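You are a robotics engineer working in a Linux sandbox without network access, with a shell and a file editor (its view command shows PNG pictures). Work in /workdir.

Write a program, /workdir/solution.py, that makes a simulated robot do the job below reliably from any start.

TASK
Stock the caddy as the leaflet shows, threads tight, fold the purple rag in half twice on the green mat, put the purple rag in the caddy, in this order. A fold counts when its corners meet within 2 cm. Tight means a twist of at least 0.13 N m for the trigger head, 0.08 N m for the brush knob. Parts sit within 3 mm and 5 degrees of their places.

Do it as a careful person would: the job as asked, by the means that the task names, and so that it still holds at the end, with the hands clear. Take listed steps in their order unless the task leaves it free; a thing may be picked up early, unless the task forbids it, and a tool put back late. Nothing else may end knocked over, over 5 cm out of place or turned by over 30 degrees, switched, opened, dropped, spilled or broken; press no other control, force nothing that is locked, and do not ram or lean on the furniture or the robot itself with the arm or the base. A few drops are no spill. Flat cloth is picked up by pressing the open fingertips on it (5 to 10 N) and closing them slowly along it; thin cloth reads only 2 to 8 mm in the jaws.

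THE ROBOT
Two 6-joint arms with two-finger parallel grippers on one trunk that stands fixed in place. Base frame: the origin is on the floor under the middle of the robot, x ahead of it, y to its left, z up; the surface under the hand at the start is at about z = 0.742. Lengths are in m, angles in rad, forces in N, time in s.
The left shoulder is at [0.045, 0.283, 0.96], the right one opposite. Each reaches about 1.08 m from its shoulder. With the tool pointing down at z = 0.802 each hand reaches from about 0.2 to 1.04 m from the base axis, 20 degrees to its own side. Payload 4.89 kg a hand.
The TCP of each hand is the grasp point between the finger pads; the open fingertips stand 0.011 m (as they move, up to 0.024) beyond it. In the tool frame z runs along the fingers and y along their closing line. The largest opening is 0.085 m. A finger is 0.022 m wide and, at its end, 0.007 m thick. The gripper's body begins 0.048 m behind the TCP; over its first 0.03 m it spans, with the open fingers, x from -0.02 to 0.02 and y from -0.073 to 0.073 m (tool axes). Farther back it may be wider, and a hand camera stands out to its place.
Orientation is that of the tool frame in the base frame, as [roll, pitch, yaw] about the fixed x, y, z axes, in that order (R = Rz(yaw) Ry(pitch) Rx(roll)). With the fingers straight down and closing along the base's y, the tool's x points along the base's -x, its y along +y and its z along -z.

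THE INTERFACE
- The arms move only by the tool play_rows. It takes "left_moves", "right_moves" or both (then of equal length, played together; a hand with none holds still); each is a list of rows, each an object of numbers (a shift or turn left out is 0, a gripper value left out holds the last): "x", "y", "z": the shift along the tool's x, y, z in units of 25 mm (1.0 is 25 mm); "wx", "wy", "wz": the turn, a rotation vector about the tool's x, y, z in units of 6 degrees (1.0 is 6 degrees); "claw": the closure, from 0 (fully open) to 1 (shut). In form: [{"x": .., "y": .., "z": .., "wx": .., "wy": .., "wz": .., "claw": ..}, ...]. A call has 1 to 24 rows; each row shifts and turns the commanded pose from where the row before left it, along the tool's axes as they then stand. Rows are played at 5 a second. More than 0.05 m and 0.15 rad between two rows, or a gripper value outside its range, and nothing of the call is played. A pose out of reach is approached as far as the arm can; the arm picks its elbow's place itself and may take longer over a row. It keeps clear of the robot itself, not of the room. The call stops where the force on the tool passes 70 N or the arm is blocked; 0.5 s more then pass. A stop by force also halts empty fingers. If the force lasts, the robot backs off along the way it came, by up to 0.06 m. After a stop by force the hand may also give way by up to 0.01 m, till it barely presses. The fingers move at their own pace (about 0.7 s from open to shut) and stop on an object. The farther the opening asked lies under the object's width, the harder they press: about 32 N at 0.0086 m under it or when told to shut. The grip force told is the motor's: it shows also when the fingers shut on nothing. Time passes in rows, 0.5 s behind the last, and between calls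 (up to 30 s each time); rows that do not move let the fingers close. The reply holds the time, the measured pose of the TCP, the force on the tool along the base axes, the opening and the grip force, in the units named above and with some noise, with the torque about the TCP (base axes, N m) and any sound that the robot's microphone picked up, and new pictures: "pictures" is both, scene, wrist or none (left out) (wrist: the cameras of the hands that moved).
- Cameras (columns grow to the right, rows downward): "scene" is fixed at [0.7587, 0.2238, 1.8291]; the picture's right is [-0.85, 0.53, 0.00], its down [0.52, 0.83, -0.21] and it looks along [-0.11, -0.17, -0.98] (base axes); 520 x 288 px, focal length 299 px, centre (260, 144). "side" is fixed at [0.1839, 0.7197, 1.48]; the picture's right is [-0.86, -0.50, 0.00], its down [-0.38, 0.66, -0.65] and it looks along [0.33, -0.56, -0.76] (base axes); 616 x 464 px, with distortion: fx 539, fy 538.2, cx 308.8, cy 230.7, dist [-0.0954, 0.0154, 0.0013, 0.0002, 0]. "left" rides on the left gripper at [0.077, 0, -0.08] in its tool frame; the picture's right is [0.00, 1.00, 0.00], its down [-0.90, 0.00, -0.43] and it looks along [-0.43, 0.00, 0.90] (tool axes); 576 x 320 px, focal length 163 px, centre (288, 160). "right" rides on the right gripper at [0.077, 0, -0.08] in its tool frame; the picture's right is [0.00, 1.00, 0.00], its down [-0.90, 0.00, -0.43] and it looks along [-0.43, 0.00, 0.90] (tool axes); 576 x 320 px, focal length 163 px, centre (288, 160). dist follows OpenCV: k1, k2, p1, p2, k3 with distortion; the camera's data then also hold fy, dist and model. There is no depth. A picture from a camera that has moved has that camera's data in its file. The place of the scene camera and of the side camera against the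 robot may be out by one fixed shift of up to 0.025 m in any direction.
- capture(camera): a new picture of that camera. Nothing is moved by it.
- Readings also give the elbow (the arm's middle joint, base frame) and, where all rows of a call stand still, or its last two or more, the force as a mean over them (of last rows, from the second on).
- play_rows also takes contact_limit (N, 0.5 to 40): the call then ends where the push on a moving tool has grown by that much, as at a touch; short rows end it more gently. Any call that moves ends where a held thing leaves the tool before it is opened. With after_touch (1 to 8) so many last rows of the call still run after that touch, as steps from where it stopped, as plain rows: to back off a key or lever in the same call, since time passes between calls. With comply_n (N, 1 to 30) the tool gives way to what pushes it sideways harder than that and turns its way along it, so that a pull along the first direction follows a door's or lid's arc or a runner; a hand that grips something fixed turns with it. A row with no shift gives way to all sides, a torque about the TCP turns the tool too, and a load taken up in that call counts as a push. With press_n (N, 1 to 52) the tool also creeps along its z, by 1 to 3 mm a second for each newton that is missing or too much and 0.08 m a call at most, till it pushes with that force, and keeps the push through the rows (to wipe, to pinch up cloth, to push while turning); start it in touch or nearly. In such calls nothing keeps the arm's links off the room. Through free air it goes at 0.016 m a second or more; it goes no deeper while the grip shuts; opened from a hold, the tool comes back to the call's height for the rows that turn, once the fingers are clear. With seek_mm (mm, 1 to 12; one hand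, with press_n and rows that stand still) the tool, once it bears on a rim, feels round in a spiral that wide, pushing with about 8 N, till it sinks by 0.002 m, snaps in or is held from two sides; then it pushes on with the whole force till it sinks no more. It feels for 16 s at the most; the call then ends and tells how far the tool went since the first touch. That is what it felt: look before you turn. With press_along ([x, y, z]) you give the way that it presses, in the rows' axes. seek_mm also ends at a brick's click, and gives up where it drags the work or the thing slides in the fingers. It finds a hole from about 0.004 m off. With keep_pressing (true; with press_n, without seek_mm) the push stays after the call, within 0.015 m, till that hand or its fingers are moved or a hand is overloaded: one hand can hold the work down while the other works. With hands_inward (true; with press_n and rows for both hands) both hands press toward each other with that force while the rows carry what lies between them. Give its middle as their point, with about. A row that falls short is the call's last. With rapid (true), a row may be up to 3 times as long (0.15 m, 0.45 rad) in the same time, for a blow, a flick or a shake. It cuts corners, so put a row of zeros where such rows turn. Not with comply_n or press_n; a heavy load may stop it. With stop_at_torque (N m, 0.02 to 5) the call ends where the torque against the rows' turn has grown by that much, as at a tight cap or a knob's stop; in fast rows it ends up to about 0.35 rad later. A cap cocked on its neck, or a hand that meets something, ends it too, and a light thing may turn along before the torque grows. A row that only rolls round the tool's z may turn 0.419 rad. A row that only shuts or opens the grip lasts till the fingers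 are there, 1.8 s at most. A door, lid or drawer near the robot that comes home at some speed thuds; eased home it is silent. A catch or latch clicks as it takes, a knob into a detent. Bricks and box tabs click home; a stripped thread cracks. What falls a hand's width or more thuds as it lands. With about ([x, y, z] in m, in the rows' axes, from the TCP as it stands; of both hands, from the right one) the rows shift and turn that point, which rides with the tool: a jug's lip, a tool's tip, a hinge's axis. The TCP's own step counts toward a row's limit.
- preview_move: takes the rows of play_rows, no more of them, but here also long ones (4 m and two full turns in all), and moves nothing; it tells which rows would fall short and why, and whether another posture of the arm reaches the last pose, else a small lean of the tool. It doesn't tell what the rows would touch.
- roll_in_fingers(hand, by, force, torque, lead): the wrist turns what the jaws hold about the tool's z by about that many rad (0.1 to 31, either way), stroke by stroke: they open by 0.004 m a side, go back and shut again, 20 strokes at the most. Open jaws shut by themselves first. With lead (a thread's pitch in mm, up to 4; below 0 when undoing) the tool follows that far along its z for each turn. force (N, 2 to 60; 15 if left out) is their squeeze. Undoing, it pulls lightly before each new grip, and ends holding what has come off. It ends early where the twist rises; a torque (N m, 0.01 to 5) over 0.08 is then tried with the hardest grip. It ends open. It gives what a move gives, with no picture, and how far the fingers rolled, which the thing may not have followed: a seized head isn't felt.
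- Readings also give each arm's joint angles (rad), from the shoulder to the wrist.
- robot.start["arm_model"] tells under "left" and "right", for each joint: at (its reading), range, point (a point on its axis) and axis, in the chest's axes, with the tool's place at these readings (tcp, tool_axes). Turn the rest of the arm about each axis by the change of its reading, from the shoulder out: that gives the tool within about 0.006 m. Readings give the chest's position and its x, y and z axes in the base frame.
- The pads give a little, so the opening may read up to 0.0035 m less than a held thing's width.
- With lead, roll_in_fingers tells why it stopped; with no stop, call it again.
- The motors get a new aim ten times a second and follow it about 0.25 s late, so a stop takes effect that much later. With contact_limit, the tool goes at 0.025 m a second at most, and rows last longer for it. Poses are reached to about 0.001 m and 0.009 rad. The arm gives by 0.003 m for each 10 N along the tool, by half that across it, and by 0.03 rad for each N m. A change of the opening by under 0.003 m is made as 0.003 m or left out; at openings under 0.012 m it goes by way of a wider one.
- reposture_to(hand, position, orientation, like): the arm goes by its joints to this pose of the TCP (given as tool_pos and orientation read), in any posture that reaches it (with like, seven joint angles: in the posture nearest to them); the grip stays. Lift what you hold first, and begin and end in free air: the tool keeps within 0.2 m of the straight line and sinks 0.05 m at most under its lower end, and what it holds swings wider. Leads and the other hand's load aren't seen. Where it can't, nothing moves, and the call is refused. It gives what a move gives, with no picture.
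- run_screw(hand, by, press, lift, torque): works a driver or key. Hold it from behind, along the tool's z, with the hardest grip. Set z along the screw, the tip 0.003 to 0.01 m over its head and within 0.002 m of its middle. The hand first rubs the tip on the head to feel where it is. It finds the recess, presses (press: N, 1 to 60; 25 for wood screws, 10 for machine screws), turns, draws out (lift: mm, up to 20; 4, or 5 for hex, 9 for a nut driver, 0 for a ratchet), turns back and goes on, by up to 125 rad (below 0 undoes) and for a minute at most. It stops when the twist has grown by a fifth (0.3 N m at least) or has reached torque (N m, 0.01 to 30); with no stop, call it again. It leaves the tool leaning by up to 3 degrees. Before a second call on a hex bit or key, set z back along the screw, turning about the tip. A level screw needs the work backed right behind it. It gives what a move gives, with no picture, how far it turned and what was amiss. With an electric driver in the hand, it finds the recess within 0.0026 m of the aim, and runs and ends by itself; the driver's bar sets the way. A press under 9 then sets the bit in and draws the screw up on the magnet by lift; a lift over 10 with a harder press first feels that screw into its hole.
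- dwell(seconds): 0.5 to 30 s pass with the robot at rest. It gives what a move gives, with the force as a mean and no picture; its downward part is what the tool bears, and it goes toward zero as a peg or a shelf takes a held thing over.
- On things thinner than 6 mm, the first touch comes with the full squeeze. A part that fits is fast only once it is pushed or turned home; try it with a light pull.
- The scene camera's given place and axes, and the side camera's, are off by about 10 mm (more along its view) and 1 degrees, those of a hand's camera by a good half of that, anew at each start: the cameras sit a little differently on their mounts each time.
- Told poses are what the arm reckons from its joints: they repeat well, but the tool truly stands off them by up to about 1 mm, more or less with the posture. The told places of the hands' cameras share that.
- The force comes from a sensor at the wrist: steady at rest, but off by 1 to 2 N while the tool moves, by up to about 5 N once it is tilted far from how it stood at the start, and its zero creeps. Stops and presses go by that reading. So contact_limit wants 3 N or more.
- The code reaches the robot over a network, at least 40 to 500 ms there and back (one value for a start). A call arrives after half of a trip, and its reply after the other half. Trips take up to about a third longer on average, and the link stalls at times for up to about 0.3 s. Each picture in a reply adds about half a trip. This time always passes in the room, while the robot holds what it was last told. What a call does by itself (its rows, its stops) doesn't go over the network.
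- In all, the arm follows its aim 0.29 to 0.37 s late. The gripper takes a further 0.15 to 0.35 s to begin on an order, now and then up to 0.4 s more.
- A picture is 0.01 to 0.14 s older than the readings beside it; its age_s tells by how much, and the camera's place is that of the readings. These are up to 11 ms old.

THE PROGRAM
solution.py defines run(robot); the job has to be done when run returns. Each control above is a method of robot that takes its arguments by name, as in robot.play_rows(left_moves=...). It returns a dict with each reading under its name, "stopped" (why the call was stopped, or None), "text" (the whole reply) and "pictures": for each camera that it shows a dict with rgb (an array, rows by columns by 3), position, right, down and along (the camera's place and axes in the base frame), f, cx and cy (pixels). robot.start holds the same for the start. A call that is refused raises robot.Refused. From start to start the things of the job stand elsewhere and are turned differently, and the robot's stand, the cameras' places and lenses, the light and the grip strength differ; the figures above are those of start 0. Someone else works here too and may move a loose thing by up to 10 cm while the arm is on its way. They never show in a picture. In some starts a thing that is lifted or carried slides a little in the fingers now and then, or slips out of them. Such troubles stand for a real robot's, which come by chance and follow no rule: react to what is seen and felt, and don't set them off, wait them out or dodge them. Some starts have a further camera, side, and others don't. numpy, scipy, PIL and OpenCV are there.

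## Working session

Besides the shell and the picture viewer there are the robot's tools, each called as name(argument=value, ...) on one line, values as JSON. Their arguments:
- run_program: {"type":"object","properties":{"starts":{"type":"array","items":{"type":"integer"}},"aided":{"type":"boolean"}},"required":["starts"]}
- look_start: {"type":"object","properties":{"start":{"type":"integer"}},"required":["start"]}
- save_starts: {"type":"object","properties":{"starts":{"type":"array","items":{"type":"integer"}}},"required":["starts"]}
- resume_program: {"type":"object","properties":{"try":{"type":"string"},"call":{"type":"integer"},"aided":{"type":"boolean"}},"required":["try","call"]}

Start 0 reads:
clock: 0.0
left_tool_pos: [0.5087, 0.2347, 1.0529]
left_orientation: [-3.141, 0.0, 3.141]
left_contact_force: [0.0, 0.0, 0.0]
left_moment: [0.0, 0.0, 0.0]
left_width: 0.0851
left_grip_force: 0.1
left_joint angles: [0.112, -0.035, 0.0, 1.836, 1.801, 1.571, 0.112]
left_elbow: [0.0449, 0.4149, 1.3852]
right_tool_pos: [0.6516, -0.2079, 1.0313]
right_orientation: [3.141, 0.0, -3.142]
right_contact_force: [0.0, 0.0, 0.0]
right_moment: [0.0, 0.0, 0.0]
right_width: 0.0851
right_grip_force: 0.0
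right_joint angles: [0.129, 0.318, 0.0, 1.487, 1.805, 1.571, 0.129]
right_elbow: [0.191, -0.396, 1.364]
chest position: [-0.0001, -0.0001, 0.96]
chest axes: [[1.0, 0.0, 0.0], [0.0, 1.0, 0.0], [0.0, 0.0, 1.0]]
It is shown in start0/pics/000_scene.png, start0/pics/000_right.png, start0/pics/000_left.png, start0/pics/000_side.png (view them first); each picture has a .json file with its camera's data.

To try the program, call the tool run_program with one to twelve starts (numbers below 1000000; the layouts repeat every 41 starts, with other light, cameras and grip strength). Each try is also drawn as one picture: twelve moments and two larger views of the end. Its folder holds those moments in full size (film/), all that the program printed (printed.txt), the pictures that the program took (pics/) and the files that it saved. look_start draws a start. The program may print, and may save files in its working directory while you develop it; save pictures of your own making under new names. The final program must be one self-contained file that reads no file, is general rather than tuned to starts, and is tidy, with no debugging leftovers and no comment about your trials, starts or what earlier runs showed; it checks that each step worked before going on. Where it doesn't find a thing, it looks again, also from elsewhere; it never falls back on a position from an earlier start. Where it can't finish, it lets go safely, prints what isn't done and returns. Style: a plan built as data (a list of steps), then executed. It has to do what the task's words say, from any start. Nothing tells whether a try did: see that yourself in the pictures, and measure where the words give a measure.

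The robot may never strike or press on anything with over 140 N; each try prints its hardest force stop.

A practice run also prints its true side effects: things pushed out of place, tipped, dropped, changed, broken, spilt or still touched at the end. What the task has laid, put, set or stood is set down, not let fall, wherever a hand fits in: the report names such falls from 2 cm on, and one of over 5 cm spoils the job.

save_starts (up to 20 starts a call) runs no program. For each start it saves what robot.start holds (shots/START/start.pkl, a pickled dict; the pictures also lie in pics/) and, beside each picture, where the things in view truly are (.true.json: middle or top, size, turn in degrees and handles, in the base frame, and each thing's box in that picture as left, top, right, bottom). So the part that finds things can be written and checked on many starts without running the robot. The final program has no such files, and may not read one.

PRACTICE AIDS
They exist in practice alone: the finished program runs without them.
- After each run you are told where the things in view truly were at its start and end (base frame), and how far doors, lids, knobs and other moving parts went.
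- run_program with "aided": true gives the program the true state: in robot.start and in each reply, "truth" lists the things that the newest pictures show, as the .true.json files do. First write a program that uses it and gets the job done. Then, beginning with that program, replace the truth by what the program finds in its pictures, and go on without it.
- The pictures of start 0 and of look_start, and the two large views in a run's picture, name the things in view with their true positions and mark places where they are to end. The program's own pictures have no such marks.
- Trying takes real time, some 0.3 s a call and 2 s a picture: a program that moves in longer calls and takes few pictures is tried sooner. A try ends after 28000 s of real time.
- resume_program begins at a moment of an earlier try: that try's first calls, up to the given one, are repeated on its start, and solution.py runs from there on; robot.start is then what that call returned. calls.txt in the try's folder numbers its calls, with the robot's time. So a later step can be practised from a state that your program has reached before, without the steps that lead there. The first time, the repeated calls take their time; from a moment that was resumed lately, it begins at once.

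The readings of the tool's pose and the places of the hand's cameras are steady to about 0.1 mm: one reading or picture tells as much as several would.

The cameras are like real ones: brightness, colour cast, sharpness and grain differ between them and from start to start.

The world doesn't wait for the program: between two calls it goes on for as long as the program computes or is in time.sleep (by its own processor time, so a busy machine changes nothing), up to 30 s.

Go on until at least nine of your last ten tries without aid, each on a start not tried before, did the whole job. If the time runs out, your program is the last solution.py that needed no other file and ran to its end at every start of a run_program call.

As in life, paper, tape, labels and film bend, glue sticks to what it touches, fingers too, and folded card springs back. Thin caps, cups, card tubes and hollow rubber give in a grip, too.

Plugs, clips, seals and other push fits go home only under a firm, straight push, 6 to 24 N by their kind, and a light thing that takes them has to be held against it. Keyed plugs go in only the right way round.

```bash
cd /workdir; ls -laR . | head -50; cat start0/pics/*.json; nproc; free -g; python3 -V
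```

```text
.:
total 16
drwxr-xr-x  4 agent agent 4096 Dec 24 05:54 .
drwxr-xr-x 22 root  root  4096 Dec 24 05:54 ..
drwxr-xr-x  2 agent agent 4096 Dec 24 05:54 pics
drwxr-xr-x  3 agent agent 4096 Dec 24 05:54 start0

./pics:
total 8
drwxr-xr-x 2 agent agent 4096 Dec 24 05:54 .
drwxr-xr-x 4 agent agent 4096 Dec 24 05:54 ..

./start0:
total 12
drwxr-xr-x 3 agent agent 4096 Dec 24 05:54 .
drwxr-xr-x 4 agent agent 4096 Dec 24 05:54 ..
drwxr-xr-x 2 agent agent 4096 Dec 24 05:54 pics

./start0/pics:
total 1176
drwxr-xr-x 2 agent agent   4096 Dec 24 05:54 .
drwxr-xr-x 3 agent agent   4096 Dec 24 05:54 ..
-rw-r--r-- 1 agent agent    194 Jan  1  1970 000_left.json
-rw-r--r-- 1 agent agent 277361 Jan  1  1970 000_left.png
-rw-r--r-- 1 agent agent    197 Jan  1  1970 000_right.json
-rw-r--r-- 1 agent agent 293446 Jan  1  1970 000_right.png
-rw-r--r-- 1 agent agent    197 Jan  1  1970 000_scene.json
-rw-r--r-- 1 agent agent 230561 Jan  1  1970 000_scene.png
-rw-r--r-- 1 agent agent    275 Jan  1  1970 000_side.json
-rw-r--r-- 1 agent agent 368868 Jan  1  1970 000_side.png
{"position": [0.4309, 0.2346, 1.1339], "right": [0.0006, 1.0, -0.0013], "down": [0.9039, -0.0, 0.4278], "along": [0.4278, -0.0014, -0.9039], "f": 162.8, "cx": 288.0, "cy": 160.0, "age_s": 0.087}{"position": [0.5756, -0.2082, 1.1118], "right": [0.0007, 1.0, -0.0015], "down": [0.9036, 0.0001, 0.4283], "along": [0.4283, -0.0017, -0.9036], "f": 162.8, "cx": 288.0, "cy": 160.0, "age_s": 0.073}{"position": [0.7587, 0.2238, 1.8291], "right": [-0.8467, 0.5321, 0.0], "down": [0.5208, 0.8286, -0.2055], "along": [-0.1093, -0.174, -0.9787], "f": 299.1, "cx": 260.0, "cy": 144.0, "age_s": 0.073}{"position": [0.1839, 0.7197, 1.48], "right": [-0.8632, -0.5048, 0.0], "down": [-0.3836, 0.6559, -0.6501], "along": [0.3282, -0.5612,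 -0.7598], "f": 539.0, "cx": 308.8, "cy": 230.7, "fy": 538.2, "dist": [-0.0954, 0.0154, 0.0013, 0.0002, 0], "model": "radial", "age_s": 0.089}2
               total        used        free      shared  buff/cache   available
Mem:               3           0           3           0           0           3
Swap:              0           0           0
Python 3.13.15
```

View /workdir/start0/pics/000_scene.png

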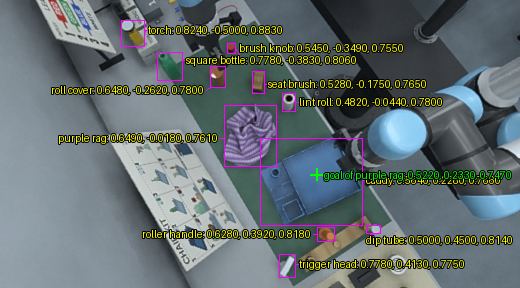

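View /workdir/start0/pics/000_right.png

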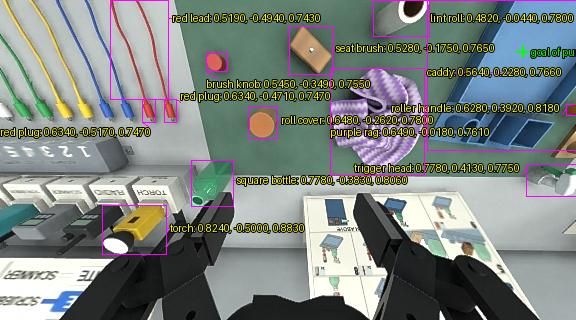

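View /workdir/start0/pics/000_left.png

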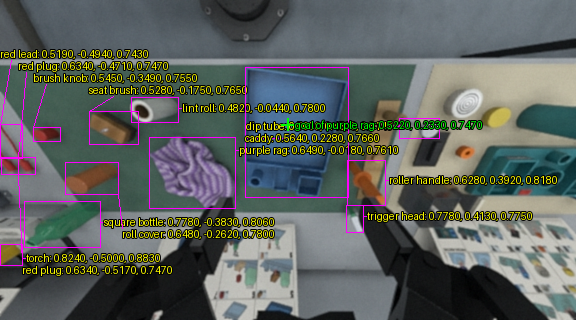

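View /workdir/start0/pics/000_side.png

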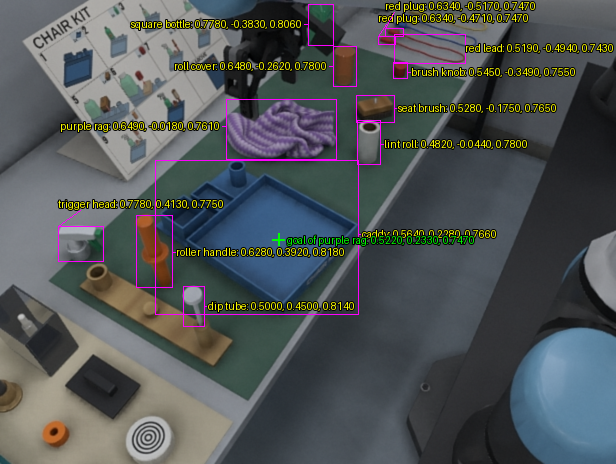

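save_starts(starts=[0,1,2,3,4,5,6,7,8,9,10,11,12,13,14,15,16,17,18,19])

```text
shots/0: start.pkl, pics/000_scene.true.json, pics/000_right.true.json, pics/000_left.true.json, pics/000_side.true.json
shots/1: start.pkl, pics/000_scene.true.json, pics/000_right.true.json, pics/000_left.true.json, pics/000_side.true.json
shots/2: start.pkl, pics/000_scene.true.json, pics/000_right.true.json, pics/000_left.true.json, pics/000_side.true.json
shots/3: start.pkl, pics/000_scene.true.json, pics/000_right.true.json, pics/000_left.true.json, pics/000_side.true.json
shots/4: start.pkl, pics/000_scene.true.json, pics/000_right.true.json, pics/000_left.true.json, pics/000_side.true.json
shots/5: start.pkl, pics/000_scene.true.json, pics/000_right.true.json, pics/000_left.true.json, pics/000_side.true.json
shots/6: start.pkl, pics/000_scene.true.json, pics/000_right.true.json, pics/000_left.true.json, pics/000_side.true.json
shots/7: start.pkl, pics/000_scene.true.json, pics/000_right.true.json, pics/000_left.true.json, pics/000_side.true.json
shots/8: start.pkl, pics/000_scene.true.json, pics/000_right.true.json, pics/000_left.true.json, pics/000_side.true.json
shots/9: start.pkl, pics/000_scene.true.json, pics/000_right.true.json, pics/000_left.true.json, pics/000_side.true.json
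shots/10: start.pkl, pics/000_scene.true.json, pics/000_right.true.json, pics/000_left.true.json, pics/000_side.true.json
shots/11: start.pkl, pics/000_scene.true.json, pics/000_right.true.json, pics/000_left.true.json, pics/000_side.true.json
shots/12: start.pkl, pics/000_scene.true.json, pics/000_right.true.json, pics/000_left.true.json, pics/000_side.true.json
shots/13: start.pkl, pics/000_scene.true.json, pics/000_right.true.json, pics/000_left.true.json, pics/000_side.true.json
shots/14: start.pkl, pics/000_scene.true.json, pics/000_right.true.json, pics/000_left.true.json, pics/000_side.true.json
shots/15: start.pkl, pics/000_scene.true.json, pics/000_right.true.json, pics/000_left.true.json, pics/000_side.true.json
shots/16: start.pkl, pics/000_scene.true.json, pics/000_right.true.json, pics/000_left.true.json, pics/000_side.true.json
shots/17: start.pkl, pics/000_scene.true.json, pics/000_right.true.json, pics/000_left.true.json, pics/000_side.true.json
shots/18: start.pkl, pics/000_scene.true.json, pics/000_right.true.json, pics/000_left.true.json, pics/000_side.true.json
shots/19: start.pkl, pics/000_scene.true.json, pics/000_right.true.json, pics/000_left.true.json, pics/000_side.true.json
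```

```bash
cd /workdir; ls shots/0/pics shots/1/pics; cat shots/0/pics/000_scene.true.json; echo; cat shots/0/pics/000_left.true.json; echo; python3 -c "
import pickle
d=pickle.load(open('shots/0/start.pkl','rb'))
for k,v in d.items():
    if k=='pictures':
        for c,p in v.items(): print(c,{a:(b.shape if hasattr(b,'shape') else b) for a,b in p.items()})
    else: print(k,v)
"; pip list 2>/dev/null
```

```text
shots/0/pics:
000_left.json
000_left.png
000_left.true.json
000_right.json
000_right.png
000_right.true.json
000_scene.json
000_scene.png
000_scene.true.json
000_side.json
000_side.png
000_side.true.json

shots/1/pics:
000_left.json
000_left.png
000_left.true.json
000_right.json
000_right.png
000_right.true.json
000_scene.json
000_scene.png
000_scene.true.json
000_side.json
000_side.png
000_side.true.json
{"time_s": 0.0, "things": [{"name": "square bottle", "centre": [0.778, -0.383, 0.806], "size": [0.05, 0.05, 0.128], "yaw": 91.0, "tilt": 0, "foot_top_z": [0.742, 0.87], "box": [157, 52, 182, 80]}, {"name": "dip tube", "centre": [0.5, 0.45, 0.814], "size": [0.025, 0.025, 0.128], "yaw": -90.0, "tilt": 0, "foot_top_z": [0.75, 0.878], "box": [366, 225, 380, 233]}, {"name": "seat brush", "centre": [0.528, -0.175, 0.765], "size": [0.036, 0.07, 0.046], "yaw": 142.0, "tilt": 0, "foot_top_z": [0.742, 0.788], "box": [252, 71, 264, 93]}, {"name": "roller handle", "centre": [0.628, 0.392, 0.818], "size": [0.04, 0.04, 0.152], "yaw": 167.0, "tilt": 0, "foot_top_z": [0.742, 0.894], "box": [317, 227, 334, 241]}, {"name": "lint roll", "centre": [0.482, -0.044, 0.78], "size": [0.039, 0.039, 0.076], "yaw": 25.0, "tilt": 0, "foot_top_z": [0.742, 0.818], "box": [282, 93, 295, 111]}, {"name": "roll cover", "centre": [0.648, -0.262, 0.78], "size": [0.046, 0.046, 0.077], "yaw": -99.0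, "tilt": 0, "foot_top_z": [0.742, 0.819], "box": [210, 66, 225, 87]}, {"name": "trigger head", "centre": [0.778, 0.413, 0.775], "size": [0.073, 0.034, 0.066], "yaw": 27.0, "tilt": 0, "foot_top_z": [0.742, 0.808], "box": [279, 254, 295, 277]}, {"name": "brush knob", "centre": [0.545, -0.349, 0.755], "size": [0.028, 0.028, 0.026], "yaw": 1.0, "tilt": 0, "foot_top_z": [0.742, 0.768], "box": [227, 43, 235, 53]}, {"name": "purple rag", "centre": [0.649, -0.018, 0.761], "corners": [[0.556, -0.037, 0.745], [0.615, -0.125, 0.744], [0.78, 0.008, 0.763], [0.699, 0.074, 0.746]], "top_z": 0.796, "own_corners": [[0.621, -0.012, 0.744], [0.586, -0.099, 0.78], [0.615, -0.125, 0.744], [0.764, 0.009, 0.744]], "lies_open": 0.37, "box": [224, 105, 276, 166]}, {"name": "green mat", "top": [0.6, 0.04, 0.742], "size": [0.892, 0.392], "yaw": 90.0}, {"name": "caddy", "top": [0.522, 0.233, 0.747], "size": [0.194, 0.2], "yaw": 83.0}, {"name": "caddy", "centre": [0.564, 0.228, 0.766], "size": [0.202, 0.292, 0.048], "yaw": -97.0, "tilt": 0, "foot_top_z": [0.742, 0.79], "box": [260, 138, 362, 225]}, {"name": "torch", "centre": [0.824, -0.5, 0.883], "size": [0.044, 0.042, 0.097], "yaw": -90.0, "tilt": 0, "foot_top_z": [0.834, 0.931], "box": [121, 20, 144, 46]}, {"name": "red plug", "centre": [0.634, -0.471, 0.747], "size": [0.015, 0.015, 0.048], "yaw": 90.0, "tilt": 90, "foot_top_z": [0.74, 0.755]}, {"name": "red plug", "centre": [0.634, -0.517, 0.747], "size": [0.015, 0.015, 0.048], "yaw": 90.0, "tilt": 90, "foot_top_z": [0.74, 0.755]}, {"name": "red lead", "centre": [0.519, -0.494, 0.743], "corners": [[0.44, -0.483, 0.742], [0.444, -0.514, 0.742], [0.612, -0.517, 0.747], [0.612, -0.471, 0.747]], "top_z": 0.747}]}
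{"time_s": 0.0, "things": [{"name": "square bottle", "centre": [0.778, -0.383, 0.806], "size": [0.05, 0.05, 0.128], "yaw": 91.0, "tilt": 0, "foot_top_z": [0.742, 0.87], "box": [24, 201, 100, 247]}, {"name": "dip tube", "centre": [0.5, 0.45, 0.814], "size": [0.025, 0.025, 0.128], "yaw": -90.0, "tilt": 0, "foot_top_z": [0.75, 0.878], "box": [399, 118, 439, 138]}, {"name": "seat brush", "centre": [0.528, -0.175, 0.765], "size": [0.036, 0.07, 0.046], "yaw": 142.0, "tilt": 0, "foot_top_z": [0.742, 0.788], "box": [89, 111, 138, 144]}, {"name": "roller handle", "centre": [0.628, 0.392, 0.818], "size": [0.04, 0.04, 0.152], "yaw": 167.0, "tilt": 0, "foot_top_z": [0.742, 0.894], "box": [347, 160, 385, 205]}, {"name": "lint roll", "centre": [0.482, -0.044, 0.78], "size": [0.039, 0.039, 0.076], "yaw": 25.0, "tilt": 0, "foot_top_z": [0.742, 0.818], "box": [131, 97, 178, 122]}, {"name": "roll cover", "centre": [0.648, -0.262, 0.78], "size": [0.046, 0.046, 0.077], "yaw": -99.0, "tilt": 0, "foot_top_z": [0.742, 0.819], "box": [65, 162, 118, 194]}, {"name": "trigger head", "centre": [0.778, 0.413, 0.775], "size": [0.073, 0.034, 0.066], "yaw": 27.0, "tilt": 0, "foot_top_z": [0.742, 0.808], "box": [346, 205, 363, 232]}, {"name": "brush knob", "centre": [0.545, -0.349, 0.755], "size": [0.028, 0.028, 0.026], "yaw": 1.0, "tilt": 0, "foot_top_z": [0.742, 0.768], "box": [33, 127, 60, 141]}, {"name": "purple rag", "centre": [0.649, -0.018, 0.761], "corners": [[0.556, -0.037, 0.745], [0.615, -0.125, 0.744], [0.78, 0.008, 0.763], [0.699, 0.074, 0.746]], "top_z": 0.796, "own_corners": [[0.621, -0.012, 0.744], [0.586, -0.099, 0.78], [0.615, -0.125, 0.744], [0.764, 0.009, 0.744]], "lies_open": 0.37, "box": [149, 137, 235, 208]}, {"name": "green mat", "top": [0.6, 0.04, 0.742], "size": [0.892, 0.392],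 "yaw": 90.0}, {"name": "caddy", "top": [0.522, 0.233, 0.747], "size": [0.194, 0.2], "yaw": 83.0}, {"name": "caddy", "centre": [0.564, 0.228, 0.766], "size": [0.202, 0.292, 0.048], "yaw": -97.0, "tilt": 0, "foot_top_z": [0.742, 0.79], "box": [245, 67, 348, 197]}, {"name": "torch", "centre": [0.824, -0.5, 0.883], "size": [0.044, 0.042, 0.097], "yaw": -90.0, "tilt": 0, "foot_top_z": [0.834, 0.931], "box": [0, 244, 22, 265]}, {"name": "red plug", "centre": [0.634, -0.471, 0.747], "size": [0.015, 0.015, 0.048], "yaw": 90.0, "tilt": 90, "foot_top_z": [0.74, 0.755], "box": [18, 157, 35, 174]}, {"name": "red plug", "centre": [0.634, -0.517, 0.747], "size": [0.015, 0.015, 0.048], "yaw": 90.0, "tilt": 90, "foot_top_z": [0.74, 0.755], "box": [1, 157, 18, 174]}, {"name": "red lead", "centre": [0.519, -0.494, 0.743], "corners": [[0.44, -0.483, 0.742], [0.444, -0.514, 0.742], [0.612, -0.517, 0.747], [0.612, -0.471, 0.747]], "top_z": 0.747, "box": [0, 124, 22, 158]}]}
stopped None
text clock: 0.0
left_tool_pos: [0.5087, 0.2347, 1.0529]
left_orientation: [-3.141, 0.0, 3.141]
left_contact_force: [0.0, 0.0, 0.0]
left_moment: [0.0, 0.0, 0.0]
left_width: 0.0851
left_grip_force: 0.1
left_joint angles: [0.112, -0.035, 0.0, 1.836, 1.801, 1.571, 0.112]
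left_elbow: [0.0449, 0.4149, 1.3852]
right_tool_pos: [0.6516, -0.2079, 1.0313]
right_orientation: [3.141, 0.0, -3.142]
right_contact_force: [0.0, 0.0, 0.0]
right_moment: [0.0, 0.0, 0.0]
right_width: 0.0851
right_grip_force: 0.0
right_joint angles: [0.129, 0.318, 0.0, 1.487, 1.805, 1.571, 0.129]
right_elbow: [0.191, -0.396, 1.364]
chest position: [-0.0001, -0.0001, 0.96]
chest axes: [[1.0, 0.0, 0.0], [0.0, 1.0, 0.0], [0.0, 0.0, 1.0]]
clock 0.0
left_tool_pos [0.5087, 0.2347, 1.0529]
left_orientation [-3.141, 0.0, 3.141]
left_contact_force [0.0, 0.0, 0.0]
left_moment [0.0, 0.0, 0.0]
left_width 0.0851
left_grip_force 0.1
left_joint angles [0.112, -0.035, 0.0, 1.836, 1.801, 1.571, 0.112]
left_elbow [0.0449, 0.4149, 1.3852]
right_tool_pos [0.6516, -0.2079, 1.0313]
right_orientation [3.141, 0.0, -3.142]
right_contact_force [0.0, 0.0, 0.0]
right_moment [0.0, 0.0, 0.0]
right_width 0.0851
right_grip_force 0.0
right_joint angles [0.129, 0.318, 0.0, 1.487, 1.805, 1.571, 0.129]
right_elbow [0.191, -0.396, 1.364]
chest position [-0.0001, -0.0001, 0.96]
chest axes [[1.0, 0.0, 0.0], [0.0, 1.0, 0.0], [0.0, 0.0, 1.0]]
scene {'position': (3,), 'right': (3,), 'down': (3,), 'along': (3,), 'f': 299.1, 'cx': 260.0, 'cy': 144.0, 'age_s': 0.073, 'rgb': (288, 520, 3)}
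right {'position': (3,), 'right': (3,), 'down': (3,), 'along': (3,), 'f': 162.8, 'cx': 288.0, 'cy': 160.0, 'age_s': 0.073, 'rgb': (320, 576, 3)}
left {'position': (3,), 'right': (3,), 'down': (3,), 'along': (3,), 'f': 162.8, 'cx': 288.0, 'cy': 160.0, 'age_s': 0.087, 'rgb': (320, 576, 3)}
side {'position': (3,), 'right': (3,), 'down': (3,), 'along': (3,), 'f': 539.0, 'cx': 308.8, 'cy': 230.7, 'fy': 538.2, 'dist': (5,), 'model': 'radial', 'age_s': 0.089, 'rgb': (464, 616, 3)}
arm_model {'left': {'at': [0.11188, -0.03473, 0.0, 1.83626, 1.80083, 1.57115, 0.1117], 'range': [[-2.96706, 2.96706], [-1.65806, 1.95477], [0.0, 0.0], [0.03491, 2.86234], [-1.15192, 4.76475], [-2.96706, 2.96706], [-3.05433, 3.05433]], 'point': [[0.06, 0.42, 0.0], [0.0446, 0.2829, 0.0], [0.0446, 0.2829, 0.0], [0.0445, 0.4147, 0.4247], [0.4238, 0.3721, 0.3351], [0.4096, 0.2459, 0.3351], [0.5089, 0.2347, 0.2351]], 'axis': [[0.0, 0.0, -1.0], [0.1117, 0.9937, 0.0], [0.0, 0.0, 0.0], [0.1117, 0.9937, 0.0], [-0.1117, -0.9937, 0.0], [0.9937, -0.1117, -0.0006], [0.0006, -0.0003, 1.0]], 'slides': [False, False, False, False, False, False, False], 'tcp': [0.5088, 0.2348, 0.093], 'tool_axes': [[-1.0, 0.0002, 0.0006], [0.0002, 1.0, 0.0003], [-0.0006, 0.0003, -1.0]]}, 'right': {'at': [0.12915, 0.31748, 0.0, 1.48632, 1.8038, 1.5708, 0.12915], 'range': [[-2.96706, 2.96706], [-1.65806, 1.95477], [0.0, 0.0], [0.03491, 2.86234], [-1.15192, 4.76475], [-2.96706, 2.96706], [-3.05433, 3.05433]], 'point': [[0.06, -0.42, 0.0], [0.0422, -0.2832, 0.0], [0.0422, -0.2832, 0.0], [0.1907, -0.396, 0.4038], [0.5689, -0.3468, 0.3133], [0.5525, -0.2209, 0.3133], [0.6517, -0.208, 0.2133]], 'axis': [[0.0, 0.0, 1.0], [-0.1288, 0.9917, 0.0], [0.0, 0.0, 0.0], [-0.1288, 0.9917, 0.0], [0.1288, -0.9917, 0.0], [-0.9917, -0.1288, -0.0001], [0.0001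, 0.0001, -1.0]], 'slides': [False, False, False, False, False, False, False], 'tcp': [0.6517, -0.208, 0.0712], 'tool_axes': [[-1.0, 0.0, -0.0001], [0.0, 1.0, 0.0001], [0.0001, 0.0001, -1.0]]}}
```

save_starts(starts=[20,21,22,23,24,25,26,27,28,29,30,31,32,33,34,35,36,37,38,39])

```text
shots/20: start.pkl, pics/000_scene.true.json, pics/000_right.true.json, pics/000_left.true.json, pics/000_side.true.json
shots/21: start.pkl, pics/000_scene.true.json, pics/000_right.true.json, pics/000_left.true.json, pics/000_side.true.json
shots/22: start.pkl, pics/000_scene.true.json, pics/000_right.true.json, pics/000_left.true.json, pics/000_side.true.json
shots/23: start.pkl, pics/000_scene.true.json, pics/000_right.true.json, pics/000_left.true.json, pics/000_side.true.json
shots/24: start.pkl, pics/000_scene.true.json, pics/000_right.true.json, pics/000_left.true.json, pics/000_side.true.json
shots/25: start.pkl, pics/000_scene.true.json, pics/000_right.true.json, pics/000_left.true.json, pics/000_side.true.json
shots/26: start.pkl, pics/000_scene.true.json, pics/000_right.true.json, pics/000_left.true.json, pics/000_side.true.json
shots/27: start.pkl, pics/000_scene.true.json, pics/000_right.true.json, pics/000_left.true.json, pics/000_side.true.json
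shots/28: start.pkl, pics/000_scene.true.json, pics/000_right.true.json, pics/000_left.true.json, pics/000_side.true.json
shots/29: start.pkl, pics/000_scene.true.json, pics/000_right.true.json, pics/000_left.true.json, pics/000_side.true.json
shots/30: start.pkl, pics/000_scene.true.json, pics/000_right.true.json, pics/000_left.true.json, pics/000_side.true.json
shots/31: start.pkl, pics/000_scene.true.json, pics/000_right.true.json, pics/000_left.true.json, pics/000_side.true.json
shots/32: start.pkl, pics/000_scene.true.json, pics/000_right.true.json, pics/000_left.true.json, pics/000_side.true.json
shots/33: start.pkl, pics/000_scene.true.json, pics/000_right.true.json, pics/000_left.true.json, pics/000_side.true.json
shots/34: start.pkl, pics/000_scene.true.json, pics/000_right.true.json, pics/000_left.true.json, pics/000_side.true.json
shots/35: start.pkl, pics/000_scene.true.json, pics/000_right.true.json, pics/000_left.true.json, pics/000_side.true.json
shots/36: start.pkl, pics/000_scene.true.json, pics/000_right.true.json, pics/000_left.true.json, pics/000_side.true.json
shots/37: start.pkl, pics/000_scene.true.json, pics/000_right.true.json, pics/000_left.true.json, pics/000_side.true.json
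shots/38: start.pkl, pics/000_scene.true.json, pics/000_right.true.json, pics/000_left.true.json, pics/000_side.true.json
shots/39: start.pkl, pics/000_scene.true.json, pics/000_right.true.json, pics/000_left.true.json, pics/000_side.true.json
```

save_starts(starts=[40,41,42,43,44,45,46,47,48,49,50,51,52,53,54,55,56,57,58,59])

```text
shots/40: start.pkl, pics/000_scene.true.json, pics/000_right.true.json, pics/000_left.true.json, pics/000_side.true.json
shots/41: start.pkl, pics/000_scene.true.json, pics/000_right.true.json, pics/000_left.true.json, pics/000_side.true.json
shots/42: start.pkl, pics/000_scene.true.json, pics/000_right.true.json, pics/000_left.true.json, pics/000_side.true.json
shots/43: start.pkl, pics/000_scene.true.json, pics/000_right.true.json, pics/000_left.true.json, pics/000_side.true.json
shots/44: start.pkl, pics/000_scene.true.json, pics/000_right.true.json, pics/000_left.true.json, pics/000_side.true.json
shots/45: start.pkl, pics/000_scene.true.json, pics/000_right.true.json, pics/000_left.true.json, pics/000_side.true.json
shots/46: start.pkl, pics/000_scene.true.json, pics/000_right.true.json, pics/000_left.true.json, pics/000_side.true.json
shots/47: start.pkl, pics/000_scene.true.json, pics/000_right.true.json, pics/000_left.true.json, pics/000_side.true.json
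shots/48: start.pkl, pics/000_scene.true.json, pics/000_right.true.json, pics/000_left.true.json, pics/000_side.true.json
shots/49: start.pkl, pics/000_scene.true.json, pics/000_right.true.json, pics/000_left.true.json, pics/000_side.true.json
shots/50: start.pkl, pics/000_scene.true.json, pics/000_right.true.json, pics/000_left.true.json, pics/000_side.true.json
shots/51: start.pkl, pics/000_scene.true.json, pics/000_right.true.json, pics/000_left.true.json, pics/000_side.true.json
shots/52: start.pkl, pics/000_scene.true.json, pics/000_right.true.json, pics/000_left.true.json, pics/000_side.true.json
shots/53: start.pkl, pics/000_scene.true.json, pics/000_right.true.json, pics/000_left.true.json, pics/000_side.true.json
shots/54: start.pkl, pics/000_scene.true.json, pics/000_right.true.json, pics/000_left.true.json, pics/000_side.true.json
shots/55: start.pkl, pics/000_scene.true.json, pics/000_right.true.json, pics/000_left.true.json, pics/000_side.true.json
shots/56: start.pkl, pics/000_scene.true.json, pics/000_right.true.json, pics/000_left.true.json, pics/000_side.true.json
shots/57: start.pkl, pics/000_scene.true.json, pics/000_right.true.json, pics/000_left.true.json, pics/000_side.true.json
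shots/58: start.pkl, pics/000_scene.true.json, pics/000_right.true.json, pics/000_left.true.json, pics/000_side.true.json
shots/59: start.pkl, pics/000_scene.true.json, pics/000_right.true.json, pics/000_left.true.json, pics/000_side.true.json
```

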